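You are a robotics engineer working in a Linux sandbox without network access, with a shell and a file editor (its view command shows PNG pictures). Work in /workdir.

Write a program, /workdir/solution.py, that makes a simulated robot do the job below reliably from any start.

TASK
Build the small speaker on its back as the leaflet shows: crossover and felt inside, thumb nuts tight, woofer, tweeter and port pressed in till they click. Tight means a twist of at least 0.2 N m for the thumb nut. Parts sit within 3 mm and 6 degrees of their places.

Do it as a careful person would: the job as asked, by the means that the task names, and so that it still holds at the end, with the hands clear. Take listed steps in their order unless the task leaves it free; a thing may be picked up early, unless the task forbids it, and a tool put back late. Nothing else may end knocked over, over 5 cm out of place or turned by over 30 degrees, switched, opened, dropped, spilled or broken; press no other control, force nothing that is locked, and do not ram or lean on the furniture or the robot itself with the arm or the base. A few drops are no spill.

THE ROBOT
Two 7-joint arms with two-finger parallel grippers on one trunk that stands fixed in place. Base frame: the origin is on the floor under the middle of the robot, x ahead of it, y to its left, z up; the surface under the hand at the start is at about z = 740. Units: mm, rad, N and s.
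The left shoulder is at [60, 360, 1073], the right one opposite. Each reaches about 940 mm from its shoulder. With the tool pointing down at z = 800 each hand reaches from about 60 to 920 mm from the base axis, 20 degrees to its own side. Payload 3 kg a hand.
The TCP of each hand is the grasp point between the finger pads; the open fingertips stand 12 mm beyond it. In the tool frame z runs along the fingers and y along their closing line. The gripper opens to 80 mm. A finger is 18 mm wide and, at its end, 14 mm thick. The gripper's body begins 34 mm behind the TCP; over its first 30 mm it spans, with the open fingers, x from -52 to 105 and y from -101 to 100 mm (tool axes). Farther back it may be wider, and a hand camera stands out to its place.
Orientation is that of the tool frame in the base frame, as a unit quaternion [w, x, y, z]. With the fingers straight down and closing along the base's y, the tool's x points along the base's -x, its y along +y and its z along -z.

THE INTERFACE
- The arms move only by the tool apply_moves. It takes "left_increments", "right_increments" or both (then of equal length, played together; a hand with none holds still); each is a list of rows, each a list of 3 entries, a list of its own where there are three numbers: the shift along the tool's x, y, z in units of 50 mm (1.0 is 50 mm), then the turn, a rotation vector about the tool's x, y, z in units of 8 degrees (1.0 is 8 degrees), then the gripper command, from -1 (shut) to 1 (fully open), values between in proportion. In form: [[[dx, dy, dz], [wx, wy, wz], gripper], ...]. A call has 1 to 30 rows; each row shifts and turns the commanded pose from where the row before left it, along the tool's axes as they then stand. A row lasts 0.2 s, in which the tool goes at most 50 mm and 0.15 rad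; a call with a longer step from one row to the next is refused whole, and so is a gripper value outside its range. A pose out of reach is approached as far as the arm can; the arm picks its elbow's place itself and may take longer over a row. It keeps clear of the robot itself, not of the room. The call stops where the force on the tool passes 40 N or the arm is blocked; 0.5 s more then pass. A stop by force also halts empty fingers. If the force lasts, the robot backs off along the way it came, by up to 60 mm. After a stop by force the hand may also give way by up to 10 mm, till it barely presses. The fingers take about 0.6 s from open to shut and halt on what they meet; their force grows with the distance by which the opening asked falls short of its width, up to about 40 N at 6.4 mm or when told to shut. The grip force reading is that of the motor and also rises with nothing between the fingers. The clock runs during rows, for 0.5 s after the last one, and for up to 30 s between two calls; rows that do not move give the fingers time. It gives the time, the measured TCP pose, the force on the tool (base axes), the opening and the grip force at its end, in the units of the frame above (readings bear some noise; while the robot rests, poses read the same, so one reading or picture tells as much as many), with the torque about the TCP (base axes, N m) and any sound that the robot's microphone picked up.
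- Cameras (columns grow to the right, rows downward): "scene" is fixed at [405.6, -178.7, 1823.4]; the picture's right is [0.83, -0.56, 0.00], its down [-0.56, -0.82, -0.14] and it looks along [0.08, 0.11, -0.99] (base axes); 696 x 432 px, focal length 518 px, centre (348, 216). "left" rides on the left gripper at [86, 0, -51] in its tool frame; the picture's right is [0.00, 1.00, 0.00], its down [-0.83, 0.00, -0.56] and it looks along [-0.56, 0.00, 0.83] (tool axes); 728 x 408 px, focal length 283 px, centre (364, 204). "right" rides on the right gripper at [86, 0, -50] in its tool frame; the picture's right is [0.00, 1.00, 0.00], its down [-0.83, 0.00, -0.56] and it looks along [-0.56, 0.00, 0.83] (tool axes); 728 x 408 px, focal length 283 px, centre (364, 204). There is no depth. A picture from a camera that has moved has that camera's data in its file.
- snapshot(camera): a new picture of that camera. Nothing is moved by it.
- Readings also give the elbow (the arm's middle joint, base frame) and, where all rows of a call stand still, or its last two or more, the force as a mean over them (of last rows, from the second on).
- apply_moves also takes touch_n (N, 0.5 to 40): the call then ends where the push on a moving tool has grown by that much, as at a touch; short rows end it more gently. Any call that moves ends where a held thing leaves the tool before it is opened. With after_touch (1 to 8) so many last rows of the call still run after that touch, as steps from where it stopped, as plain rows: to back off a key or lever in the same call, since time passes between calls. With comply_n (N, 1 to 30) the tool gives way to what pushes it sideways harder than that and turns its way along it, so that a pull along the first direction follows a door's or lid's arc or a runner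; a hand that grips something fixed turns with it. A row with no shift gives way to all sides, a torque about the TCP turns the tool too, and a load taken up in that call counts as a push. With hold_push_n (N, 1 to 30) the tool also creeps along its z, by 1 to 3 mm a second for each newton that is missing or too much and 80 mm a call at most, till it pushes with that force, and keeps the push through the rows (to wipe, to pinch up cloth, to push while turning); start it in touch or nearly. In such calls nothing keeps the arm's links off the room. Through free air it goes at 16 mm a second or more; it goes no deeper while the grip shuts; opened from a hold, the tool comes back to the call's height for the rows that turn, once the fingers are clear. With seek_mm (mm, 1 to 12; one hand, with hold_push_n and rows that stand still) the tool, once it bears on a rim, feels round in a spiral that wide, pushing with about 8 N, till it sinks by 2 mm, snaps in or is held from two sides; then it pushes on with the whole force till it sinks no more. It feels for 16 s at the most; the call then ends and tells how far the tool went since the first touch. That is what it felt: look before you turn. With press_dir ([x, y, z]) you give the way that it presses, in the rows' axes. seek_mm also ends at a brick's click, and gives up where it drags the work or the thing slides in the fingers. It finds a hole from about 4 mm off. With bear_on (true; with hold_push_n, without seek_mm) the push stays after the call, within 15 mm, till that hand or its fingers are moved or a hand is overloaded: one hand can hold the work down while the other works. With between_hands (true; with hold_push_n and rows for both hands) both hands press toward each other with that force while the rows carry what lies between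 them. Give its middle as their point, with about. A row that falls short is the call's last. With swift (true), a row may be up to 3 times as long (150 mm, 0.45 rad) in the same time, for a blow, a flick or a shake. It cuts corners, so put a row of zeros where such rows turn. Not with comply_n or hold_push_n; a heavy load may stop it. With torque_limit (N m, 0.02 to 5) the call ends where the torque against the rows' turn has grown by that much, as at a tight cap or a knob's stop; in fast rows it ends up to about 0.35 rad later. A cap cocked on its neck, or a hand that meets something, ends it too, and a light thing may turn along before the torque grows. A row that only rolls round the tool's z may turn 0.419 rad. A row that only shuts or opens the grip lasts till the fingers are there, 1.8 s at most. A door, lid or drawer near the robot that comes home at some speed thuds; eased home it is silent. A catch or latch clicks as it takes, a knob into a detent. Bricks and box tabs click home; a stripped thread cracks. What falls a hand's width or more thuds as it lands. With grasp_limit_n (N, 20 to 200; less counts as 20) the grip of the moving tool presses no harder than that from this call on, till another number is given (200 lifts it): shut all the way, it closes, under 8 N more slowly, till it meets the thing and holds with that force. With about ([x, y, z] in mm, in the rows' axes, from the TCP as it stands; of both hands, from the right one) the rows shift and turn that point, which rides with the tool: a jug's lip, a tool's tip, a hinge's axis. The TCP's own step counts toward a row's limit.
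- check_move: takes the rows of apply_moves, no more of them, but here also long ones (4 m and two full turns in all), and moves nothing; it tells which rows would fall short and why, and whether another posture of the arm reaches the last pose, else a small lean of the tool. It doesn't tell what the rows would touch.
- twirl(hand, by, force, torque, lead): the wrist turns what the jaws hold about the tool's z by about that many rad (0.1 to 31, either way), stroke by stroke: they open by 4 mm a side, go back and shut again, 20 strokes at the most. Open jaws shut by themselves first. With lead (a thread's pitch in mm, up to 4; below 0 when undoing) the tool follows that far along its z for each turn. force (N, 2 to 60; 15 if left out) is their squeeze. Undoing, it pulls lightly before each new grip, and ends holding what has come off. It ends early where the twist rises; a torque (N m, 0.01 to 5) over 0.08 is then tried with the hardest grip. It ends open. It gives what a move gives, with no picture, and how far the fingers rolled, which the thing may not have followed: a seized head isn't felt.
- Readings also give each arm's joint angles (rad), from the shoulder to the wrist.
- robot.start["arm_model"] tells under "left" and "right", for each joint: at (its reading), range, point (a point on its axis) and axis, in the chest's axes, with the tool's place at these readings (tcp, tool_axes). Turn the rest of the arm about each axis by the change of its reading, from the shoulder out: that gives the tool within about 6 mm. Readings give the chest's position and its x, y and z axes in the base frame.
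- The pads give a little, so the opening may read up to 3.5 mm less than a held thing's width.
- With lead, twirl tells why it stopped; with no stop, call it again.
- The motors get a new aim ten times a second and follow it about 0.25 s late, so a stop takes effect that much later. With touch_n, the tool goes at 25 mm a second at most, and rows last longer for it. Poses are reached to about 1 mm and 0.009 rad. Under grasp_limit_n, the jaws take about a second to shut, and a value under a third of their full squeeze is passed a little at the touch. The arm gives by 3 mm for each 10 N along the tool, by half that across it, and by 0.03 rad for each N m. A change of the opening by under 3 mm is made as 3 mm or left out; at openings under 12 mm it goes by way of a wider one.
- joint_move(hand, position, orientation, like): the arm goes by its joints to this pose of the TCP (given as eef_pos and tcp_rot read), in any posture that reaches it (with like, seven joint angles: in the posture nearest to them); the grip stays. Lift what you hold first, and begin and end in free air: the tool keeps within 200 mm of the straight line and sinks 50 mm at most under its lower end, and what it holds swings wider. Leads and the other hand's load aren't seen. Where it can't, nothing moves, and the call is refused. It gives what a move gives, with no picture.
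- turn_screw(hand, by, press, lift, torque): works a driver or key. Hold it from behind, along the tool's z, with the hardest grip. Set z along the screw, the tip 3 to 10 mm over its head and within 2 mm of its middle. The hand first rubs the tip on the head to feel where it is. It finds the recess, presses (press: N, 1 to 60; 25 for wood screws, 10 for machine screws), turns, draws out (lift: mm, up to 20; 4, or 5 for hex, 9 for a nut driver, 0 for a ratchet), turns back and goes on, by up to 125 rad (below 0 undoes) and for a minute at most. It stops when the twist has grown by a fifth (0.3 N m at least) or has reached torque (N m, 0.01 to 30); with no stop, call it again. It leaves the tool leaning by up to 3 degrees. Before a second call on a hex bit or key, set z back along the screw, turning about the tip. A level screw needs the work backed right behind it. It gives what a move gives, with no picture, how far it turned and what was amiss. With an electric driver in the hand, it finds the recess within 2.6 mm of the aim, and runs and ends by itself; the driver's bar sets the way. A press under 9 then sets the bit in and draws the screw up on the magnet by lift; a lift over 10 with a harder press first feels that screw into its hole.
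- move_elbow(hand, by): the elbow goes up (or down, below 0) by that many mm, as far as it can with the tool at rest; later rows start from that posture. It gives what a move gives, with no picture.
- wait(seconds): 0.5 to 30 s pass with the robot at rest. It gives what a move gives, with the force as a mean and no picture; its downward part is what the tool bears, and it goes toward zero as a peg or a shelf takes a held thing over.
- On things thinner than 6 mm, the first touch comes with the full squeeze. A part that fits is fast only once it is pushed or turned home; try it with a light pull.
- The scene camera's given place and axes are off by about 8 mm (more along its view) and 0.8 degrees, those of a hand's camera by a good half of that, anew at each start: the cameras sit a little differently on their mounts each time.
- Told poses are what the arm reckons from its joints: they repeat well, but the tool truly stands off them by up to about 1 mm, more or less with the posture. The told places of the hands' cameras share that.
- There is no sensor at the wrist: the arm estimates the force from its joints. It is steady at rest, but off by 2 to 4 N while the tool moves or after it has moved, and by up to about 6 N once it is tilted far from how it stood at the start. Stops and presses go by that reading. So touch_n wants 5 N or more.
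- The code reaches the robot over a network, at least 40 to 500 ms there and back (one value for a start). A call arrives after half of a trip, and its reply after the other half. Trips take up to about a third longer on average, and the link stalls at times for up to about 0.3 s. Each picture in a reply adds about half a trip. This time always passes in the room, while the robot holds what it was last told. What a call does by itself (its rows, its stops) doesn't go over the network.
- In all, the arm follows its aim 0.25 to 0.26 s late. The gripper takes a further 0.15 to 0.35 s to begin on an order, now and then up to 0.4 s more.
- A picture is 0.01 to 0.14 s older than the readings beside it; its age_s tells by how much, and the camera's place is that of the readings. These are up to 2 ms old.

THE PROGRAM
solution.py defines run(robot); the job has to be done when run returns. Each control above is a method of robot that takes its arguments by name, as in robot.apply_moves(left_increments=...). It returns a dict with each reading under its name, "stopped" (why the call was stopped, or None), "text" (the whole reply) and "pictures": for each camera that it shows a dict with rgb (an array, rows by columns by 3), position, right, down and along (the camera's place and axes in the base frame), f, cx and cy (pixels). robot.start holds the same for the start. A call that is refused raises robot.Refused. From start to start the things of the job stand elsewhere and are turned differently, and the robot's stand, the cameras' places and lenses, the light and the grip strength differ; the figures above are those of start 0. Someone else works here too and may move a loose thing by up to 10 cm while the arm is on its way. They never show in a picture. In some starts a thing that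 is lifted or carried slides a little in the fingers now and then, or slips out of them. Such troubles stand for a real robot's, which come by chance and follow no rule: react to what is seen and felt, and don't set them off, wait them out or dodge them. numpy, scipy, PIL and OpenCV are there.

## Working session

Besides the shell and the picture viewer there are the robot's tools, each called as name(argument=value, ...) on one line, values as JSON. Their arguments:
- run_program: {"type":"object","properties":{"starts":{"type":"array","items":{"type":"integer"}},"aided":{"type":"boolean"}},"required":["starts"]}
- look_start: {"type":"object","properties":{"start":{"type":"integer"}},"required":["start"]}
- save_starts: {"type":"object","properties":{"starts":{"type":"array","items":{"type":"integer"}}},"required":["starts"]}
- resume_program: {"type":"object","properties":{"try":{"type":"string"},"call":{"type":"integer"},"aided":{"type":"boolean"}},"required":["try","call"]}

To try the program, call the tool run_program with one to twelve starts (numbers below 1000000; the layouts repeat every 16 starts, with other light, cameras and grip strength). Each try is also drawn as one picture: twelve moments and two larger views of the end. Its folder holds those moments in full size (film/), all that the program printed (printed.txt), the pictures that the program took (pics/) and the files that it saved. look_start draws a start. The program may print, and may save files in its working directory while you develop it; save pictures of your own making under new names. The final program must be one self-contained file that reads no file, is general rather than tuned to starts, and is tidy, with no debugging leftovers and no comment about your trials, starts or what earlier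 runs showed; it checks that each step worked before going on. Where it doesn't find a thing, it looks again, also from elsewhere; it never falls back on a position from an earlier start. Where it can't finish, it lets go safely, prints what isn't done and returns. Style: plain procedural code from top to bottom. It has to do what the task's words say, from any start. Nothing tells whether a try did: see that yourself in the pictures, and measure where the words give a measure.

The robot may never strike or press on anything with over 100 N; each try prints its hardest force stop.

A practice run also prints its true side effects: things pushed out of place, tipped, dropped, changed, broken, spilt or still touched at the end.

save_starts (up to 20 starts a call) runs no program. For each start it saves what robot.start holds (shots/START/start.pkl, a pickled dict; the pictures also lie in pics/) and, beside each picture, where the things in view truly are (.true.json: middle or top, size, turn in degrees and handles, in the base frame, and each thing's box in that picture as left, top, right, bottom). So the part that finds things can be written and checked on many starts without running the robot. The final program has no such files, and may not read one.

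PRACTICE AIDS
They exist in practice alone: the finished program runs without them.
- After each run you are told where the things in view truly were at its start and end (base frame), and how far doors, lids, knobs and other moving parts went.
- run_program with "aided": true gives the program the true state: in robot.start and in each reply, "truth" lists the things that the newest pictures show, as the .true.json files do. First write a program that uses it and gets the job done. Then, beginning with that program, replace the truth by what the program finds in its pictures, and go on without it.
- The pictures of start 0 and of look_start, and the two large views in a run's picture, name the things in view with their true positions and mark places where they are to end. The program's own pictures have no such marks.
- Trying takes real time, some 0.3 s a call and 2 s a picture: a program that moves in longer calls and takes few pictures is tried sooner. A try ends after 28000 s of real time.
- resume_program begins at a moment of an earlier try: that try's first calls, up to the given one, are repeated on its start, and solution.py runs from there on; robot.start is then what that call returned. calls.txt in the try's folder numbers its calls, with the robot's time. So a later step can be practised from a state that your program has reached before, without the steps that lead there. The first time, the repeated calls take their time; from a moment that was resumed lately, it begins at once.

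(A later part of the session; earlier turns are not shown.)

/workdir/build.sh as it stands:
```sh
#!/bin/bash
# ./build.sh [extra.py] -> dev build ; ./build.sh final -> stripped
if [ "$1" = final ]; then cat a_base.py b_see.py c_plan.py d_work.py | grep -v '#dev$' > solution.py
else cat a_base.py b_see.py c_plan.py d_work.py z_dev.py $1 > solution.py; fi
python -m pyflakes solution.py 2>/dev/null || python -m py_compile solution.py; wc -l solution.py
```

```bash
cd /workdir && cat c_plan.py z_dev.py e5.py e6.py
```

```text
# ---------------------------------------------------------------- planning

def named(*names):
    return [t for t in THINGS if t['name'] in names]


def without(thing, things):
    return [t for t in things if t is not thing]


def small_parts():
    return named('crossover', 'felt', 'nut', 'port', 'woofer', 'tweeter')


def big_things():
    return named('cabinet', 'speaker', 'baffle', 'rest', 'rack', 'leaflet')


def speaker():
    """The cabinet, which goes by the name of speaker once it is closed."""
    return named('cabinet', 'speaker')[0]


def on_speaker(point, yaw=0):
    """A pose given in the cabinet's frame."""
    return pose(place(speaker()['x'], point), speaker()['x'][3] + yaw)


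def gap_to(thing, points):
    """Level distance of points from a thing."""
    local = (points[..., :3] - thing['x'][:3]) @ turn([0, 0, thing['x'][3]])
    return np.min([outside(s[:5], local) for s in SOLIDS[thing['name']][:2]], 0)


def in_cabinet(x):
    return gap_to(speaker(), x) < -8 and x[2] < TABLE + 50


def distance_field(things, centre, half):
    """Signed distances from the things, in 3 mm cells over a square of the table."""
    origin = np.r_[centre[:2] - half, TABLE]
    heights = np.full((int(half / 1.5) + 1,) * 2, -99, np.float32)
    tops = [top - origin for t in things for top in footprint(t['name'], t['x'])]
    for top in sorted(tops, key=lambda points: points[0, 2]):
        cv2.fillPoly(heights, [(top[:, 1::-1] / 3 * 16).round().astype(np.int32)], top[0, 2], shift=4)
    layers = []
    for z in range(0, 291, 3):
        solid = (heights > z).astype(np.uint8)
        level = cv2.distanceTransform(1 - solid, cv2.DIST_L2, 3) - cv2.distanceTransform(solid, cv2.DIST_L2, 3)
        level = 3 * np.clip(level, -30, 30) + 1.5 * solid
        layers.append(np.where(solid, np.maximum(level, z - heights), np.minimum(level - 1, z - heights)))
    return np.dstack(layers), origin


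def hand_points(gap):
    """Points on the fingers and on the body of a hand, in the tool's frame."""
    fingers = [((0, s * (gap + thick) / 2, 9, thick / 2, 0), z) for s in (1, -1) for thick, z in ((15, 12), (17, 2), (21, -8), (26, -20))]
    palm = [((0, 0, half, 100, 0), z) for half, z in ((15, -34), (18, -44), (21, -58), (26, -80))]
    camera = [((-40, 0, 13, 17, 0), -45), ((-40, 0, 13, 17, 0), -70), ((66, 0, 37, 17, 0), -44), ((73, 0, 45, 17, 0), -64), ((73, 0, 45, 17, 0), -88)]
    wrist = [(disc(48), z) for z in (-105, -135, -170, -205)]
    return [np.vstack([contour(shape, z, step)[0] for shape, z in part]) for part, step in ((fingers, 6), (palm + camera + wrist, 12))]


def forearm_points(hand, poses):
    """The middles of balls, 50 mm in radius, that fill the forearm's end. It bulges toward the other arm,
    but where the fingers point along the forearm the bulge may swing round, and is taken to hang down."""
    z, joint = axes(poses)[..., 2], wrist(poses)
    along = unit((joint - SHOULDER[hand]) * [1, 1, 0])
    for _ in range(3):
        out = unit(along - z * (along * z).sum(1, keepdims=True))
        arm = joint - 88 * out - SHOULDER[hand]
        length = np.linalg.norm(arm, axis=1, keepdims=True)
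        pitch = np.arcsin(arm[:, 2:] / length) - np.arccos(np.minimum((length ** 2 + 47600) / (786 * length), 1)) - 0.21
        along = unit(arm * [1, 1, 0]) * np.cos(pitch) + [0, 0, 1] * np.sin(pitch)
    in_line = ramp((along * z).sum(1, keepdims=True), 0.9, 0.96)
    bulge = unit(np.cross(z, out) * (1 if hand == 'left' else -1) + 2 * in_line * unit(z * z[:, 2:] - [0, 0, 1]))
    return np.stack([SHOULDER[hand] + arm + bulge * aside - along * back for aside, back in ((0, 0), (45, 0), (85, 0), (65, 80))], 1)


def clearance(field, hand, poses, gap):
    """How far hand and forearm stay from the things at each pose, and all but the fingers from the table."""
    distances, origin = field

    def distance(points):
        cells = np.clip((points - origin) / 3 + 0.5, 0, np.subtract(distances.shape, 1)).astype(int)
        return distances[cells[..., 0], cells[..., 1], cells[..., 2]].min(1)

    fingers, body = (poses[:, None, :3] + points @ axes(poses).transpose(0, 2, 1) for points in hand_points(gap))
    forearm = forearm_points(hand, poses)
    return np.min([distance(fingers), distance(body), distance(forearm) - 55, forearm[..., 2].min(1) - TABLE - 55,
                   2 * (body[..., 2].min(1) - TABLE - 3)], 0)


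def stretch(hand, q):
    """The distance from the shoulder to the wrist, and how far the hand is rolled."""
    arm = ((q[..., :3] - SHOULDER[hand])[..., None] * axes(q)).sum(-2) - [0, 0, 207]
    rough = q[..., 3] - bearing(hand, q)
    return (np.hypot(arm[..., 2], np.hypot(arm[..., 0], arm[..., 1]) - 88),
            rough + wrap(np.degrees(np.arctan2(-arm[..., 1], -arm[..., 0])) - rough))


def strain(hand, q):
    """A cost for poses near the arm's limits, over 50 beyond them.
    The arm also has to stay off the parked hand, and the right one off the wall."""
    length, rolled = stretch(hand, q)
    if hand == 'left':
        beyond = np.maximum(-204 - rolled, rolled - 112)
    else:
        beyond = np.max([-112 - rolled, q[..., 3] - np.minimum(115, 250 + q[..., 1] / 2), -450 - wrist(q)[..., 1]], 0)
    arm = np.linspace((wrist(q) + SHOULDER[hand]) / 2, wrist(q), 4)
    across = 165 - abs(wrist(q)[..., 1] - SHOULDER[other(hand)][1])
    beyond = np.max([beyond, across, length - 715, 210 - apart(arm, np.array(PARK[other(hand)])).min(0)], 0)
    cramped = np.maximum(300 + 5 * np.minimum(tilt(q), 40) - length, 0)
    return np.maximum(length - 698, 0) / 4 + cramped / 5 + abs(rolled) / 100 + (beyond > 0) * (50 + beyond)


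def worth_of(room):
    return np.minimum(2 * room, 4 + 0.6 * np.minimum(room, 12))


def fitting_grasp(thing, things):
    """The best upright grasp by the right hand from which the part can be fitted: worth, hand, pose, clearance."""
    name, x = thing['name'], thing['x']
    height, _, gap, _ = GRIPS[name]
    yaws = x[3] + 90 + np.arange(-720, 720, 90 if name == 'crossover' else 180) if name in PERIOD else np.arange(-120, 120, 5)
    poses = np.array([pose(x[:3] + [0, 0, height], yaw) for yaw in yaws])
    room = clearance(distance_field(without(thing, things), x, 180), 'right', poses, gap)
    worth = worth_of(room) - strain('right', poses)
    return worth.max(), 'right', poses[worth.argmax()], room[worth.argmax()]


def slanted_poses(thing, choices):
    """Grasps for choices of yaw, lean ahead, lean aside and shift off the middle, and a cost for each.
    The choices tell how the hand stands once the part is turned upright."""
    name, x = thing['name'], thing['x']
    yaw, lean, cant, shift = choices.T
    ahead = np.c_[np.cos(np.radians(yaw)), np.sin(np.radians(yaw))]
    poses = np.c_[ahead * shift[:, None], np.zeros(len(yaw)), yaw, ahead * lean[:, None] + ahead[:, ::-1] * [-1, 1] * cant[:, None]]
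    poses = carried(poses, np.zeros(6), np.r_[place(x, (0, 0, GRIPS[name][1])), 0, x[4:] - righted(thing)[4:]])
    tools = axes(poses)
    poses[:, :3] -= tools[:, :, 2] * (4 + tilt(poses)[:, None] / 16)
    lowest = poses[:, 2] + (tools[:, 2] @ hand_points(GRIPS[name][2])[0].T).min(1)
    lift = np.maximum(0, corners(name, x)[:, 2].min() + 2.5 - lowest)
    poses[:, 2] = np.maximum(poses[:, 2] + lift, (TABLE + 49) * in_cabinet(x))
    askew = abs(wrap(yaw - x[3], 90)) if name == 'felt' else 0
    return poses, np.maximum(abs(lean), tilt(poses)) / 10 + abs(cant) / 4 + abs(shift) / 12 + lift / 3 + askew / 6 + 50 * (askew > 20)


def any_grasp(thing, things):
    """The best grasp by either hand at any slant, to put a part somewhere handier: worth, hand, pose, clearance."""
    field = distance_field(without(thing, things), thing['x'], 330)
    gap, shift = GRIPS[thing['name']][2], 22 * (thing['name'] == 'felt')
    back, forth = (52, 24) if tilt(thing['x']) > 20 else (60, 28)
    best = []
    for hand in SHOULDER:
        def cost(choices):
            poses, costs = slanted_poses(thing, choices)
            costs = costs + strain(hand, poses) + 500
            likely = np.argsort(costs)[:max(60, (costs < 550).sum())][:2000]
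            costs[likely] -= worth_of(clearance(field, hand, poses[likely], gap)) + 500
            return costs

        choice = cheapest(cost, [-245, -back, -12, -shift], [120, forth, 12, shift], 4000)[None]
        poses = slanted_poses(thing, choice)[0]
        best.append((-cost(choice)[0], hand, poses[0], clearance(field, hand, poses, gap)[0]))
    return max(best, key=lambda grasp: grasp[0])


def righted(thing):
    """A part's pose on the table when it has been turned upright as far as one grasp can."""
    x = thing['x']
    x = np.r_[x[:4], x[4:] * max(0, 1 - (76 if tilt(x) > 140 else 68) / max(tilt(x), 1))]
    return at_height(x, x[2] + TABLE - corners(thing['name'], x)[:, 2].min())


def free_spot(thing, hand, grasp, things):
    """The hand's pose that sets a part down in the clear, within the right hand's reach."""
    spots = grid(400, 720, -400, 170, TABLE, 15).reshape(-1, 3)
    space = np.min([gap_to(t, spots) - 40 * (t['name'] in ('cabinet', 'speaker', 'rack', 'leaflet')) for t in things], 0)
    fitting = np.c_[spots + [0, 0, 20], np.zeros((len(spots), 3))]
    base = np.minimum(space, 75) - apart(spots, thing['x']) / 25 - np.maximum(abs(stretch('right', fitting)[0] - 525) - 145, 0)
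    field = distance_field(things, np.array([560, -110]), 450)
    grasp = carried(grasp, thing['x'], righted(thing))
    best = []
    for angle in range(-90, 91, 15):
        poses = carried(grasp, pose([*thing['x'][:2], TABLE]), np.c_[spots, np.tile([angle, 0, 0], (len(spots), 1))])
        worth = base - 5 * strain(hand, poses) - abs(angle) / 30
        likely = np.argsort(-worth)[:100]
        worth = worth[likely] + 4 * np.minimum(clearance(field, hand, poses[likely], GRIPS[thing['name']][2]), 14)
        best.append((worth.max(), poses[likely[worth.argmax()]]))
    return max(best, key=lambda spot: spot[0])[1]


def way_round(hand, start, end):
    """The poses through which to carry a part so that it passes over the speaker as little as can be."""
    x = speaker()['x']
    level = ((end[:3] - x[:3]) @ attitude(x))[1]
    stops = [place(x, (side, along, 0)) for side in (105, -105) for along in (140, level, -140)]
    stops = [q for q in (np.r_[stop[:2], end[2:]] for stop in stops) if strain(hand, q) < 50]

    def cost(way):
        legs = zip([start, *way], [*way, end])
        return sum(15 + apart(a, b) * (1 + 12 * np.mean(gap_to(speaker(), np.linspace(a, b, 40)) < 20)) for a, b in legs)

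    return [*min((way for n in range(4) for way in permutations(stops, n)), key=cost), end]


def sweep(cabinet, goal):
    return [dict(name='cabinet', x=x) for x in np.linspace(cabinet['x'], goal, 5)]


def cabinet_goal():
    """Where the cabinet should stand, so that its studs are in reach and no part is stuck behind it,
    and the parts that are in the way of that."""
    cabinet = speaker()
    fixed = without(cabinet, big_things())
    stuck = [t for t in small_parts() if fitting_grasp(t, big_things())[0] < 4 and any_grasp(t, big_things())[3] < 5]
    options = []
    for back, aside in [(0, 0)] + [(back, aside) for back in range(25, 176, 25) for aside in (0, -30, 30)]:
        goal = cabinet['x'] + pose([-back, aside, 0])
        way = sweep(cabinet, goal)
        studs = np.array([pose(place(goal, (*s, 100))) for s in STUDS])
        bumps = back and any(gap_to(t, place(w['x'], contour(BOX, 0)[0])).min() < 8 for t in fixed for w in way)
        in_way = [t for t in small_parts() if back and min(gap_to(w, t['x']) for w in way) < min(65, gap_to(cabinet, t['x']) - 5)]
        cost = back / 40 + abs(aside) / 40 + 2 * len(in_way) + 3 * (back > 0) + max(0, stretch('right', studs)[0].max() - 690)
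        options.append((cost + 500 * bumps + 30 * sum(any(t is s for s in stuck) for t in in_way), goal, in_way))
    best = (np.inf,)
    for cost, goal, in_way in sorted(options, key=lambda option: option[0])[:10]:
        if cost < best[0]:
            cost += sum(25 for t in stuck if any_grasp(t, fixed + [dict(name='cabinet', x=goal)])[3] < 5)
            best = min(best, (cost, goal, in_way), key=lambda option: option[0])
    return best[1:]




DEBUG = []
DEV = dict(true=[], keep=[], elbow=0, tries=5)
TNAME={'speaker cabinet':'cabinet','crossover board':'crossover','felt block':'felt','baffle board':'baffle','woofer':'woofer','tweeter':'tweeter','port tube':'port','thumb nut':'nut','leaflet':'leaflet'}
def note(*a): print('%6.1f' % STATE['reply']['clock'], *a, file=open('log.txt', 'a'))
def extra(): return [l for l in STATE['reply']['text'].split('\n') if not l.startswith(('left_', 'right_', 'chest', 'clock', 'truth', 'right joints', 'left joints'))]
def trace(hand, n, options):
    r = STATE['reply']
    print('%6.1f' % r['clock'], hand, n, options, measured(hand), 'F', r[hand + '_force'], 'T', r[hand + '_wrist_torque'], 'w', r[hand + '_grip_width'], r[hand + '_finger_force'], 'elb', r[hand + '_elbow'], r[hand + '_joint angles'], r['stopped'], extra(), file=open('trace.txt', 'a'))
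    DEV['elbow'] = min(DEV['elbow'], r['right_elbow'][1])
    if r['right_elbow'][1] < -400: note('   ELBOW', r['right_elbow'], measured('right'))
    watch(r)
    if any(w in l for l in extra() for w in ('heard', 'leant', 'left the', 'out of reach', 'blocked')): note('   EXTRA', hand, extra())
def keep(hand, reply):
    watch(reply)
    for t in reply.get('truth') or []:
        if t['name'] in TNAME:
            n = TNAME[t['name']]; x = pose([*t['centre'][:2], t['foot_top_z'][0]], t['yaw'])
            if n == 'cabinet': x[:3] = place(x, np.array([0, -6., 0]))
            DEV['true'] = [o for o in DEV['true'] if not (o[0] == n and (n != 'nut' or apart(o[1], x) < 20))] + [(n, x, t['tilt'], np.array(t['centre'], float))]
    DEV['keep'].append(dict(hand=hand, clock=STATE['reply']['clock'], at=AT[hand].copy(), gap=reading(hand, 'grip_width'), truth=reply.get('truth'), fitted=list(FITTED), things=[dict(t) for t in THINGS]))
    note('   pic', len(DEV['keep']) - 1, hand, AT[hand])
    dump()
def off_truth(name, x):
    c = [o for o in DEV['true'] if o[0] == name]
    if not c: return ''
    o = min(c, key=lambda o: np.linalg.norm(o[1][:3] - x[:3])); h = max(s[6] for s in SOLIDS[name]) / 2; d = (x - o[1])[:4]; d[3] = wrap(d[3], PERIOD.get(name, 1e-3))
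    if name != 'cabinet': d[:3] = place(x, (0, 0, h)) - o[3]
    return f'{d} tilt {o[2]}'
def report(): return ''
def dump():
    pickle.dump(dict(keep=DEV['keep'], mount=MOUNT, tone=TONE), open('keep.pkl', 'wb'))
def dev_steps(steps): return steps

def nut_truth():
    T = STATE['reply'].get('truth') or []; p = measured('right')
    n = [t for t in T if t['name'] == 'thumb nut' and apart(np.array(t['centre']), p) < 20]; b = [t for t in T if t['name'] == 'baffle board']
    if not n or not b: return ''
    return 'nut %s foot %s | baffle %s yaw %s | rel %s' % (np.array(n[0]['centre'][:2]) - p[:2], n[0]['foot_top_z'][0], b[0]['centre'][:2], b[0]['yaw'], wrap(n[0]['yaw'] - b[0]['yaw']))

def watch(r):
    last = DEV.setdefault('last', {}); held = STATE.get('held')
    seen = []
    for t in r.get('truth') or []:
        c = np.array(t['centre'], float); n = t['name']
        same = [k for k in last if k[0] == n and k not in seen]
        k = min(same, key=lambda k: np.linalg.norm(last[k][0] - c)) if same else None
        if k is not None and np.linalg.norm(last[k][0] - c) > 12 and len(same) + sum(s[0] == n for s in seen) < {'thumb nut': 4, 'leaflet': 2, 'control knob': 9, 'short glass valve': 9, 'transformer module': 9, 'metal valve': 9, 'tall glass valve': 9}.get(n, 1): k = None
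        if k is None: k = (n, sum(kk[0] == n for kk in last)); last[k] = (c, t['yaw'], t.get('tilt', 0))
        seen.append(k)
        near = [h for h in SHOULDER if np.linalg.norm(measured(h)[:3] - c) < 50]
        if held and TNAME.get(n) == held['thing']['name'] and near:
            q = measured(held['hand']); rel = np.r_[(c - q[:3]) @ axes(q), wrap(t['yaw'] - q[3]), t.get('tilt', 0)]
            if 'rel' in held and (np.linalg.norm(rel[:3] - held['rel'][:3]) > 1.9 or abs(wrap(rel[3] - held['rel'][3])) > 2 or abs(rel[4] - held['rel'][4]) > 2):
                note('   SLID', n, rel - held['rel'], 'tilt', rel[4], 'at', q); held['rel'] = rel
            held.setdefault('rel', rel)
        elif (np.linalg.norm(last[k][0] - c) > 6 or abs(t.get('tilt', 0) - last[k][2]) > 5) and not near:
            note('   MOVED', n, last[k][0], '->', c, 'yaw', last[k][1], t['yaw'], 'tilt', t.get('tilt'), 'hands', measured('left')[:3], measured('right')[:3])
        last[k] = (c, t['yaw'], t.get('tilt', 0))

def true_things(name):
    return [o for o in DEV['true'] if o[0] == name]

def topple():
    dice = np.random.default_rng(int(abs(AT['left'][0] * 10 + THINGS[4]['x'][0])))
    todo = named('port', 'woofer', 'tweeter') + named('nut')[:2]
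    for thing in todo:
        try:
            g = fitting_grasp(thing, THINGS)
            if g[0] < 4:
                g = any_grasp(thing, THINGS)
                if g[3] < 6: continue
            hand = g[1]
            pick(thing, hand, g[2])
            q = free_spot(thing, hand, STATE['held']['grasp'], without(thing, THINGS))
            hover(hand, q)
            b = np.radians(bearing(hand, q) + dice.uniform(-25, 25)); lean = dice.uniform(45, 62)
            q = np.r_[q[:2], 850, np.degrees(b), lean * np.cos(b), lean * np.sin(b)]
            move(hand, at_height(q, 930)); move(hand, at_height(q, 870))
            thing['x'] = pose([*q[:2], TABLE])
            let_go(hand, 80)
            move(hand, pose([*q[:2], 950], q[3]))
        except RuntimeError as e:
            note('TROUBLE sabotage', e); free_hands()
    free_hands()
    survey()
    for thing in small_parts():
        if thing['doubt']:
            examine(dict(thing) if 0 else thing)

def dev_steps(steps): return [('topple', topple), ('right', take_bearings)]


def run(robot):
    STATE.update(robot=robot, reply=robot.start, held=None, clicked=False)
    for hand in SHOULDER:
        AT[hand], GAP[hand] = measured(hand), 80
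    def felt(msg):
        r = robot.snapshot(camera='right')
        print(msg, STATE['reply']['clock'], [(t['centre'], t['tilt']) for t in r['truth'] if t['name'] == 'felt block'], reading('right', 'grip_width'), reading('right', 'finger_force'))
    GAP['right'] = 0
    felt('start')
    grip('right', 59); felt('opened')
    play('right', [((0, 0, -15), (0, 0, 0)), ((0, 0, 0), (0, 0, 0))]); felt('up 15')
    play('right', [((0, 0, 15), (0, 0, 0)), ((0, 0, -15), (0, 0, 0)), ((0, 0, 0), (0, 0, 0))]); felt('down up 15')
    play('right', [((0, 0, -49), (0, 0, 0)), ((0, 0, 0), (0, 0, 0))]); felt('up 49')
    play('right', [((0, 0, 49), (0, 0, 0)), ((0, 0, -49), (0, 0, 0))]); felt('down up 49')
    grip('right', 80); felt('wide')
```

```bash
cd /workdir && sed -n 1,300p d_work.py
```

```text
# ---------------------------------------------------------------- looking over the table

def search_table(name, views, foot):
    step = {'cabinet': 4, 'baffle': 4, 'crossover': 3, 'felt': 3}.get(name, 2)
    return search(name, views, (280, 1000, -620, 300), foot, np.arange(0, PERIOD.get(name, 1), 6), step)


def take_stock(views):
    """Finds all things anew, the large ones first; returns the names of the parts that it didn't find."""
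    found, missing = [], []
    for name, area in (('leaflet', (700, 1080, -380, 130)), ('leaflet', (700, 1080, 280, 680)), ('rack', (480, 920, 80, 480))):
        x, score = search(name, masked(views, found), area, TABLE, np.arange(-102, -77, 3), 4)
        if score > 0.4:
            found.append(dict(name=name, x=search(name, masked(views, found), around(x, 6), TABLE, x[3] + np.arange(-2, 3), 1.5)[0]))
    closed = 'baffle' in FITTED
    x, score = search_table('baffle' if closed else 'cabinet', masked(views, found), TABLE + 78 * closed)
    note('stock cabinet', x, score)  #dev
    if THINGS:
        last = speaker()['x']
        x[3] = last[3] + wrap(x[3] - last[3], 180)
        if score < 0.4 or apart(x, last) < 8 and abs(x[3] - last[3]) < 5:
            x = last
    elif score < 0.4:
        return ['cabinet']
    found.append(dict(name='speaker' if closed else 'cabinet', x=at_height(x, TABLE)))
    for name, count in {'baffle': 1, 'woofer': 1, 'crossover': 1, 'felt': 1, 'port': 1, 'tweeter': 1, 'nut': 4}.items():
        for _ in range(count - FITTED.count(name)):
            x, score = search_table(name, masked(views, found), TABLE + 22 * (name == 'baffle'))
            note('stock', name, x, '%.2f' % score, off_truth(name, x))  #dev
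            if score > 0.42:
                known = not THINGS or any(apart(t['x'], x) < 10 and not t['doubt'] for t in named(name))
                found.append(dict(name=name, x=x, doubt=not known))
            else:
                missing.append(name)
    THINGS[:] = found + named('rest')
    return missing


def lookalikes():
    """The things that a fallen part could be mistaken for."""
    nuts = [dict(name='nut', x=on_speaker((*stud, 87))) for stud in TURNED]
    drivers = [dict(name=name, x=on_speaker(SEATS[name])) for name in HOLES if name in FITTED]
    return small_parts() + named('leaflet', 'rack') + nuts + drivers


def seek_fallen(name, views):
    """Looks for a part in the cabinet and on top of things as well."""
    views = masked(views, lookalikes() + named('baffle', 'speaker') * (name == 'tweeter'))
    kinds = [kind for kind in LOOKS if kind.endswith(name)]
    x, score = max((search_table(kind, views, TABLE + foot) for kind in kinds for foot in (0, 12, 31, 60, 87)), key=lambda result: result[1])
    note('fallen', name, x, '%.2f' % score, off_truth(name, x))  #dev
    if score > 0.15:
        THINGS.append(dict(name=name, x=x, doubt=True))


def survey():
    """Looks over the whole table, and from further places while something is missing."""
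    tours = [{'left': [(400, 130, 0, 0), (720, 130, 0, 0)],
              'right': [(470, -330, 0, -20), (450, -60, 0, -20), (720, -60, 0, 0), (720, -320, 0, 0)]},
             {'left': [(330, 150, 0, 0), (620, 90, -90, 0)],
              'right': [(420, -200, 0, -28), (560, -240, 90, 0), (760, -200, 80, 0), (700, -330, -90, 0)]}]
    views = []
    for tour in tours:
        for hand, stops in tour.items():
            park(other(hand))
            rise(hand)
            GAP[hand] = 80
            move(hand, at_height(AT[hand], 1040))
            pictures = []
            for x, y, yaw, lean in stops:
                travel(hand, np.array([x, y, 1040, yaw, lean, 0.0]))
                pictures.append(snap(hand))
            if hand not in MOUNT:
                calibrate(hand, pictures)
                learn_tone(hand, [as_view(hand, p, 80) for p in pictures])
            views += [add_tints(hand, as_view(hand, p, 80)) for p in pictures]
        missing = take_stock(views)
        if not missing:
            break
    need('cabinet' not in missing, 'the cabinet was not found')
    for name in missing:
        seek_fallen(name, views)


def locate_speaker(view):
    closed = 'baffle' in FITTED
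    x = find('baffle' if closed else 'cabinet', view, at_height(speaker()['x'], TABLE + 78 * closed))
    need(x is not None, 'the cabinet is not where it was')
    speaker()['x'] = at_height(x, TABLE)


def view_speaker():
    """Measures where the speaker stands, from high enough to see all of it; returns that view."""
    x = speaker()['x']
    q = handiest('right', [pose(x[:3] + [0, 0, 220], x[3] + half) for half in range(-630, 631, 180)])
    GAP['right'] = 80
    hover('right', carried(pose([-25, 0, 0]), pose([0, 0, 0]), q))
    view = look('right')
    locate_speaker(view)
    return view


def examine(thing):
    """Measures a part that may lie anyhow, from three sides."""
    name, x = thing['name'], thing['x']

    def stops(hand):
        return np.array([pose(at_height(x, 905)[:3] - turn([0, 0, yaw]) @ [40, 0, 0], yaw) for yaw in bearing(hand, x) + [-50, 0, 50]])

    hand = min(('right', 'left'), key=lambda side: strain(side, stops(side)).max() + 10 * (side == 'left'))
    GAP[hand] = 80
    views = []
    for q in stops(hand):
        hover(hand, q)
        views.append(look(hand))
    beside = [t for t in named('cabinet', 'speaker', 'baffle') if gap_to(t, x) > 0]
    views = masked(views, without(thing, lookalikes() + beside))
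    x = flat_pose(name, views, x) if name in PERIOD else round_pose(name, views, x)
    note('  raw', name, x)  #dev
    need(x is not None, f'the {name} could not be made out')
    for foot in (TABLE, TABLE + 22) if name == 'baffle' else (TABLE,):
        if tilt(x) < 4 and abs(x[2] - foot) < 7:
            x = fit(name, views, pose([*x[:2], foot], x[3]))[0]
    note('EXAMINE', name, x, off_truth(name, x))  #dev
    thing['x'] = x


# ---------------------------------------------------------------- picking up and putting down

def handiest(hand, poses):
    """Of some poses, the one that strains the arm least."""
    poses = np.array(poses)
    return poses[strain(hand, poses).argmin()]


def holding():
    held = STATE['held']
    return bool(held) and reading(held['hand'], 'grip_width') > 8 and reading(held['hand'], 'finger_force') > 5


def hover(hand, q):
    """Brings the hand over a pose, high enough to pass everything on the way."""
    park(other(hand))
    rise(hand)
    way = way_round(hand, AT[hand], q) if holding() and STATE['held']['thing']['name'] != 'baffle' else [q]
    poses = np.vstack([np.linspace(a, b, 15) for a, b in zip([AT[hand], *way], way)])
    field = distance_field(big_things(), np.array([650, -100]), 480)
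    for z in np.arange(900 + 1.5 * tilt(poses).max(), 1100, 20):
        poses[:, 2] = z
        if clearance(field, hand, poses, 80).min() > 15:
            break
    travel(hand, at_height(AT[hand], max(z, AT[hand][2])), *[at_height(stop, max(z, q[2])) for stop in way])
    note('hover', hand, q, len(way), 'err', measured(hand) - AT[hand], 'elbow', reading(hand, 'elbow'))  #dev


def pick(thing, hand, q):
    """Corrects the grasp q by a close look, unless the part has just been examined, and shuts the fingers on it."""
    name, examined = thing['name'], thing['doubt']
    GAP[hand] = GRIPS[name][2]
    hover(hand, q)
    thing['doubt'] = True
    if not examined:
        descend(hand, q[2] + (75 if name == 'baffle' else 30))
        x = find(name, look(hand), thing['x'])
        x = thing['x'] if x is None and STATE['try'] > 2 else x
        need(x is not None and apart(x, thing['x']) < 12, f'the {name} is not where it was')
        q, thing['x'] = carried(q, thing['x'], x), x
        move(hand, at_height(q, AT[hand][2]))
    descend(hand, q[2] - 5 * in_cabinet(thing['x']), slack=3 + tilt(q) / 8 + 5 * examined)
    STATE['held'] = dict(thing=thing, hand=hand, grasp=at_height(q, measured(hand)[2]))
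    width = grip(hand, 0)
    note('picked', name, hand, q, 'err', measured(hand) - q, 'width', width, reading(hand, 'force'))  #dev
    need(width > (12 if examined else GRIPS[name][3] - 4), f'the fingers missed the {name}')


def let_go(hand, gap):
    STATE['held'] = None
    grip(hand, gap)
    rise(hand)


def put_down(keep_free=()):
    """Sets the part in hand on a free spot of the table, or the baffle back on its rest."""
    thing, hand, grasp = (STATE['held'][key] for key in ('thing', 'hand', 'grasp'))
    rise(hand)
    if thing['name'] == 'baffle':
        q = baffle_grasp(at_height(named('rest')[0]['x'], TABLE + 22), grasp[3] - thing['x'][3])
    else:
        q = free_spot(thing, hand, grasp, without(thing, THINGS) + list(keep_free))
    hover(hand, q)
    lower(hand, q[2] + 8)
    lower(hand, q[2] - 3 * (tilt(thing['x']) > 0), slack=12, touch=6)
    note('put down', thing['name'], q, 'z', AT[hand][2], reading(hand, 'force'))  #dev
    need(holding(), f"the {thing['name']} slipped out")
    thing['x'] = at_height(pose(carried(thing['x'], grasp, q)[:3], thing['x'][3] + q[3] - grasp[3]), TABLE + 22 * (thing['name'] == 'baffle'))
    let_go(hand, GRIPS[thing['name']][2])


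def shift(thing, grasp, keep_free):
    doubt = thing['doubt']
    pick(thing, *grasp[1:3])
    put_down(keep_free)
    thing['doubt'] = doubt


def relocate(thing, keep_free=()):
    """Moves a part to where the right hand can take it upright, after any small part that hinders that."""
    grasp = any_grasp(thing, THINGS)
    if grasp[3] < 6:
        freer = any_grasp(thing, big_things())
        for part in without(thing, small_parts()):
            room = clearance(distance_field([part], thing['x'], 240), freer[1], freer[2][None], GRIPS[thing['name']][2])[0]
            if freer[3] > grasp[3] + 2 and room < 6:
                shift(part, any_grasp(part, THINGS), keep_free)
        grasp = any_grasp(thing, THINGS)
    note('relocate', thing['name'], thing['x'], grasp)  #dev
    need(grasp[0] > -45, f"no hand can get at the {thing['name']}")
    shift(thing, grasp, keep_free)


def place_cabinet():
    """Pulls the cabinet nearer by its end wall, where it is out of reach or shuts a part in."""
    goal, in_way = cabinet_goal()
    note('cabinet goal', goal - speaker()['x'], [t['name'] for t in in_way])  #dev
    if apart(goal, speaker()['x']) < 1:
        return
    for thing in in_way:
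        relocate(thing, sweep(speaker(), goal))
    view_speaker()
    x = speaker()['x']
    wall = min(place(x, [(0, 94, 74), (0, -94, 74)]), key=lambda point: point[0])
    q = handiest('right', [pose(wall, x[3] + half) for half in range(-540, 541, 180)])
    GAP['right'] = 40
    hover('right', q)
    descend('right', q[2])
    need(4 < grip('right', 0) < 14, "the fingers missed the cabinet's wall")
    move('right', q + pose([*(goal - x)[:2], 0]), step=8)
    speaker()['x'] = pose(goal[:3], x[3])
    let_go('right', 40)
    view_speaker()


def baffle_grasp(x, yaw):
    """The fingers go into the woofer's and the tweeter's hole."""
    q = carried(pose((0, 11.4, GRIPS['baffle'][0]), yaw), pose([0, 0, 0]), x)
    return np.r_[q[:2], max(q[2], TABLE + 13.5), wrap(q[3]), q[4:]]


def look_in_hand():
    """Measures the part in the right hand; returns the view with that part masked out."""
    held = STATE['held']
    thing, view = held['thing'], look('right')
    hand = np.r_[view['tcp'], AT['right'][3:]]
    guess = carried(thing['x'], held['grasp'], hand)
    x, match = fit(thing['name'], [view], guess)
    sunk = max(fit(thing['name'], [view], guess - pose([0, 0, depth]))[1] for depth in (4, 7, 11))
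    note('in hand', thing['name'], x, 'moved', x - guess, 'match %.2f sunk %.2f' % (match, sunk), 'err', off_truth(thing['name'], x))  #dev
    need(holding() and match > max(0.2, sunk - 0.12), f"the {thing['name']} sits badly in the fingers")
    need('seen' not in held or apart(x, guess) < 3 and abs(x[3] - guess[3]) < 3, f"the {thing['name']} slid in the fingers")
    held.update(grasp=carried(hand, x, thing['x']), seen=True)
    return masked([view], [dict(thing, x=x)])[0]


def fetch(name):
    """Takes a part with the right hand, in the grasp from which it is fitted."""
    need(named(name), f'the {name} was not found')
    thing = max(named(name), key=lambda t: fitting_grasp(t, THINGS)[0])
    if name == 'baffle':
        if not named('rest'):
            THINGS.append(dict(name='rest', x=pose([*thing['x'][:2], TABLE], thing['x'][3])))
        options = np.array([[baffle_grasp(x, half) for x in (thing['x'], on_speaker(SEATS[name]))] for half in (0, 180)])
        q = min(options, key=lambda both: strain('right', both).sum())[0]
    else:
        if fitting_grasp(thing, THINGS)[0] < 4:
            relocate(thing)
        q = fitting_grasp(thing, THINGS)[2]
    pick(thing, 'right', q)
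    look_in_hand()


# ---------------------------------------------------------------- fitting the parts

def stroke_ends(point):
    """The yaws between which the right hand can roll over a point, whole eighths of a turn apart like the nut's flats."""
    high = min(100, 240 + point[1] / 2)
    return high, high - 45 * min(4, (high - bearing('right', point) + 105) // 45)


def over_seat(seat):
    """The right hand's pose that puts the part in hand on a seat."""
    thing, grasp = STATE['held']['thing'], STATE['held']['grasp']
    x, twist = on_speaker(seat), grasp[3] - thing['x'][3]
    if thing['name'] == 'nut':
        yaws = [stroke_ends(x)[0] - twist]
    elif thing['name'] in PERIOD:
        yaws = x[3] + np.arange(-1440, 1441, PERIOD[thing['name']])
    else:
        yaws = x[3] - twist + np.arange(-630, 631, 180)
    return handiest('right', [carried(grasp, thing['x'], pose(x[:3], yaw)) for yaw in yaws])
```

```bash
cd /workdir && sed -n 300,570p d_work.py
```

```text
def bring(name, seat):
    """Fetches a part and holds it just over the speaker, above its seat; returns the hand's height for the seat."""
    fetch(name)
    q = over_seat(seat)
    need(strain('right', q) < 60, 'the speaker is out of reach')
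    hover('right', q)
    descend('right', q[2] + 112 - seat[2])
    view = look_in_hand()
    locate_speaker(view)
    if name == 'nut':
        expected = on_speaker((*seat[:2], 87))
        stud, match = fit('stud', [view], expected)
        note('stud', stud - expected, '%.2f' % match)  #dev
        if match > 0.35:
            speaker()['x'] = carried(speaker()['x'], expected, stud)
    q = over_seat(seat)
    move('right', at_height(q, AT['right'][2]))
    return q[2]


def set_in(z, slack):
    """Lowers the part in hand to height z, feeling for the way in if it lands on a rim."""
    down = lower('right', z - 4, slack + 4, touch=6)
    note('set in', z, measured('right')[2] - z, reading('right', 'force'))  #dev
    if not down and holding():
        stay('right', 3, hold_push_n=8, seek_mm=4)
        AT['right'] = measured('right')
        note('  seek', AT['right'], AT['right'][2] - z, STATE['reply']['stopped'])  #dev
    need(holding() and measured('right')[2] < z + slack, 'the part did not go into its place')


def count_as_fitted(thing):
    FITTED.append(thing['name'])
    THINGS[:] = without(thing, THINGS)
    if thing['name'] == 'baffle':
        speaker()['name'] = 'speaker'


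def is_at(name, x, seat):
    d = x - seat
    return np.hypot(*d[:2]) < 2.7 and abs(d[2]) < 3 and tilt(x) < 5 and (name not in PERIOD or abs(wrap(d[3], PERIOD[name])) < 4)


def leave_inside(name, gap):
    """Lets go of the crossover or the felt and looks whether it sits in its place."""
    thing = STATE['held']['thing']
    let_go('right', gap)
    view = view_speaker()
    x = find(name, view, on_speaker(SEATS[name]), least=0.8)
    note('CONFIRM', name, None if x is None else x - on_speaker(SEATS[name]), off_truth(name, on_speaker(SEATS[name])))  #dev
    need(x is not None and is_at(name, x, on_speaker(SEATS[name])), f'the {name} is not in its place')
    count_as_fitted(thing)


def fit_crossover():
    if 'crossover' not in FITTED:
        set_in(bring('crossover', SEATS['crossover']), slack=3.5)
        leave_inside('crossover', 40)


def fit_felt():
    """The fingers can only open while their thick part is over the rim, so the felt sinks the last bit by itself."""
    if 'felt' not in FITTED:
        bring('felt', SEATS['felt'])
        descend('right', TABLE + 62)
        grip('right', 59)
        view, held = look('right'), STATE['held']
        up, down = (fit('felt', [view], x)[1] for x in (carried(held['thing']['x'], held['grasp'], AT['right']), on_speaker(SEATS['felt'])))
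        note('felt up %.2f down %.2f' % (up, down))  #dev
        if up > max(down, 0.4):
            grip('right', 0)
            raise RuntimeError('the felt clings to the fingers')
        leave_inside('felt', 59)


def fit_baffle():
    """The baffle only sinks to the cabinet's rim when all four studs have come through it."""
    if 'baffle' not in FITTED:
        set_in(bring('baffle', SEATS['baffle']), slack=2.5)
        count_as_fitted(STATE['held']['thing'])
        let_go('right', 78)
        view_speaker()


def tighten(stud, low):
    """Turns on in small steps, at most to the yaw low. The nut is tight when the fingers ride over its corners
    or the whole speaker turns along: either takes about twice the twist that is asked for."""
    grip('right', 0)
    view, widths, swivels = look('right'), [], []
    while AT['right'][3] > low + 4:
        need(not roll('right', AT['right'][3] - 5, 5), 'the hand could not roll')
        TURNED[stud] += 5
        before, view = view, look('right')
        widths.append(reading('right', 'grip_width'))
        swivels.append(swivel(before, view, speaker()['x'], stud))
        note('  tighten', TURNED[stud], 'T %.2f swivel %.1f' % (reading('right', 'wrist_torque')[2], swivels[-1]), 'w', widths[-1], nut_truth())  #dev
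        if np.ptp(widths) >= 0.7 or swivels[-1] >= 2.5 or sum(swivels[-2:]) >= 3.5:
            pivot = on_speaker((*stud, 0))
            speaker()['x'] = carried(speaker()['x'], pivot, pivot - [0, 0, 0, sum(swivels[-2:]), 0, 0])
            return True
    return False


def screw_down(stud):
    """Runs a nut down its six turns of thread stroke by stroke, and tightens it."""
    high, low = stroke_ends(on_speaker((*stud, 0)))
    GAP['right'] = 36
    hover('right', pose(on_speaker((*stud, 150))[:3], high))
    descend('right', TABLE + 145)
    view = look('right')
    locate_speaker(view)
    nut = find('nut', view, on_speaker((*stud, 93 - min(TURNED[stud] / 360, 6))), within=6, least=0.7)
    if nut is None and not TURNED[stud]:
        del TURNED[stud]
        FITTED.remove('nut')
    need(nut is not None, 'the nut is not on its stud')
    centre = pose([*nut[:2], TABLE + 88 + GRIPS['nut'][0]], high)
    move('right', at_height(centre, AT['right'][2]))
    descend('right', centre[2])
    note('screw', centre, high, low, nut_truth())  #dev
    limit = max(TURNED[stud], THREAD) + 540
    while True:
        need(grip('right', 19) > GRIPS['nut'][3] - 3, 'the fingers missed the nut')
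        if TURNED[stud] < THREAD - 1:
            stopped = roll('right', max(low, high - THREAD + TURNED[stud]), 24)
            TURNED[stud] += high - AT['right'][3]
            need(not stopped, f'the hand could not roll: {stopped}')
        note('stroke', int(TURNED[stud]), reading('right', 'wrist_torque'), reading('right', 'force'), reading('right', 'grip_width'), nut_truth())  #dev
        if TURNED[stud] >= THREAD - 1 and AT['right'][3] > low + 20 and tighten(stud, low):
            return let_go('right', 36)
        grip('right', 36)
        need(not roll('right', high, 24), 'the hand could not roll back')
        need(TURNED[stud] < limit, 'the nut does not seat')


def fit_nut(stud):
    if stud not in TURNED:
        set_in(bring('nut', (*stud, 93)), slack=3)
        count_as_fitted(STATE['held']['thing'])
        TURNED[stud] = 0
        let_go('right', 36)
    screw_down(stud)


def fit_driver(name):
    """Sets the port, woofer or tweeter in its hole and pushes harder and harder until it clicks."""
    z = bring(name, SEATS[name])
    STATE['clicked'] = False
    set_in(z, slack=4)
    for push in (22, 30, 30):
        if not STATE['clicked']:
            stay('right', 8, hold_push_n=push)
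            AT['right'] = measured('right')
            note('press', push, AT['right'], reading('right', 'force'), extra())  #dev
    need(STATE['clicked'], f'the {name} did not click')
    count_as_fitted(STATE['held']['thing'])
    let_go('right', GRIPS[name][2])


# ---------------------------------------------------------------- after a trouble

def free_hands():
    """Sets down whatever is held, opens the fingers and takes both hands up."""
    if STATE['held']:
        stay(STATE['held']['hand'], 3)
    if holding():
        put_down()
    STATE['held'] = None
    for hand in SHOULDER:
        if AT[hand][2] < 880 and GAP[hand] < reading(hand, 'grip_width') > 4:
            grip(hand, min(80, reading(hand, 'grip_width') + 12))
        rise(hand)


def drag_felt(x):
    """Drags the felt, which can't be gripped inside the cabinet, toward its pocket under the fingertips."""
    seat = on_speaker(SEATS['felt'])
    twist = np.clip(wrap(seat[3] - x[3], 180), -30, 30)
    q = handiest('right', [pose(place(x, (0, 0, 26)) + [0, 0, 12], seat[3] + half - twist / 2) for half in range(-630, 631, 180)])
    GAP['right'] = 14
    hover('right', q)
    descend('right', q[2] + 8)
    lower('right', q[2] - 5, slack=10, touch=5)
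    go('right', AT['right'] + pose([*(seat - x)[:2], 0], twist), step=2, hold_push_n=5)
    AT['right'] = measured('right')
    rise('right')
    view_speaker()


def put_right(thing):
    """Deals with a part that may have fallen: it stays if it is in its place, else it is stood upright on the table."""
    name = thing['name']
    for _ in range(7):
        examine(thing)
        x = thing['x']
        for stud in STUDS if name == 'nut' else []:
            if stud not in TURNED and apart(x, on_speaker((*stud, 0))) < 4 and x[2] > TABLE + 80:
                TURNED[stud] = 0
                return count_as_fitted(thing)
        if name in PERIOD and is_at(name, x, on_speaker(SEATS[name])):
            return count_as_fitted(thing)
        if name == 'baffle' or tilt(x) == 0 and x[2] == TABLE:
            thing['doubt'] = False
            return
        if name == 'felt' and in_cabinet(x) and x[2] < TABLE + 36:
            drag_felt(x)
        else:
            relocate(thing)
    need(False, f'the {name} could not be stood upright')


def take_bearings():
    """Finds out how things stand, and gets them ready for the next step."""
    free_hands()
    survey()
    if not any(t['doubt'] for t in named('baffle')):
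        view_speaker()
    for thing in named('baffle') + small_parts():
        if thing['doubt']:
            put_right(thing)
    if 'baffle' not in FITTED:
        place_cabinet()


# ---------------------------------------------------------------- the job

def attempt(title, step, *details):
    """Does a step; after any trouble it takes its bearings and tries again."""
    for STATE['try'] in range(1, 9):
        if STATE['try'] > DEV['tries']: break  #dev
        try:
            if STATE['try'] > 1 or not THINGS:
                take_bearings()
            note('STEP', title)  #dev
            step(*details)
            return True
        except (RuntimeError, STATE['robot'].Refused) as trouble:
            print(f'{title}: {trouble}')
            note('TROUBLE', title, trouble)  #dev
    return False


def run(robot):
    for memory in STATE, AT, GAP, MOUNT, TONE, THINGS, FITTED, TURNED:
        memory.clear()
    STATE.update(robot=robot, reply=robot.start, held=None, clicked=False)
    for hand in SHOULDER:
        AT[hand], GAP[hand] = measured(hand), 80
    steps = [('crossover', fit_crossover), ('felt', fit_felt), ('baffle', fit_baffle)]
    steps += [(f'thumb nut {i + 1}', fit_nut, stud) for i, stud in enumerate(STUDS)]
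    steps += [(name, fit_driver, name) for name in ('port', 'woofer', 'tweeter')]
    steps = dev_steps(steps)  #dev
    while steps and attempt(*steps[0]):
        steps.pop(0)
    try:
        free_hands()
        for hand in SHOULDER:
            park(hand)
    except (RuntimeError, robot.Refused) as trouble:
        print(f'Clearing the hands: {trouble}')
    print('Not done: ' + ', '.join(step[0] for step in steps) if steps else 'The speaker is built.')
    dump()  #dev
```

```bash
cd /workdir && ./build.sh
```

```text
1523 solution.py
```

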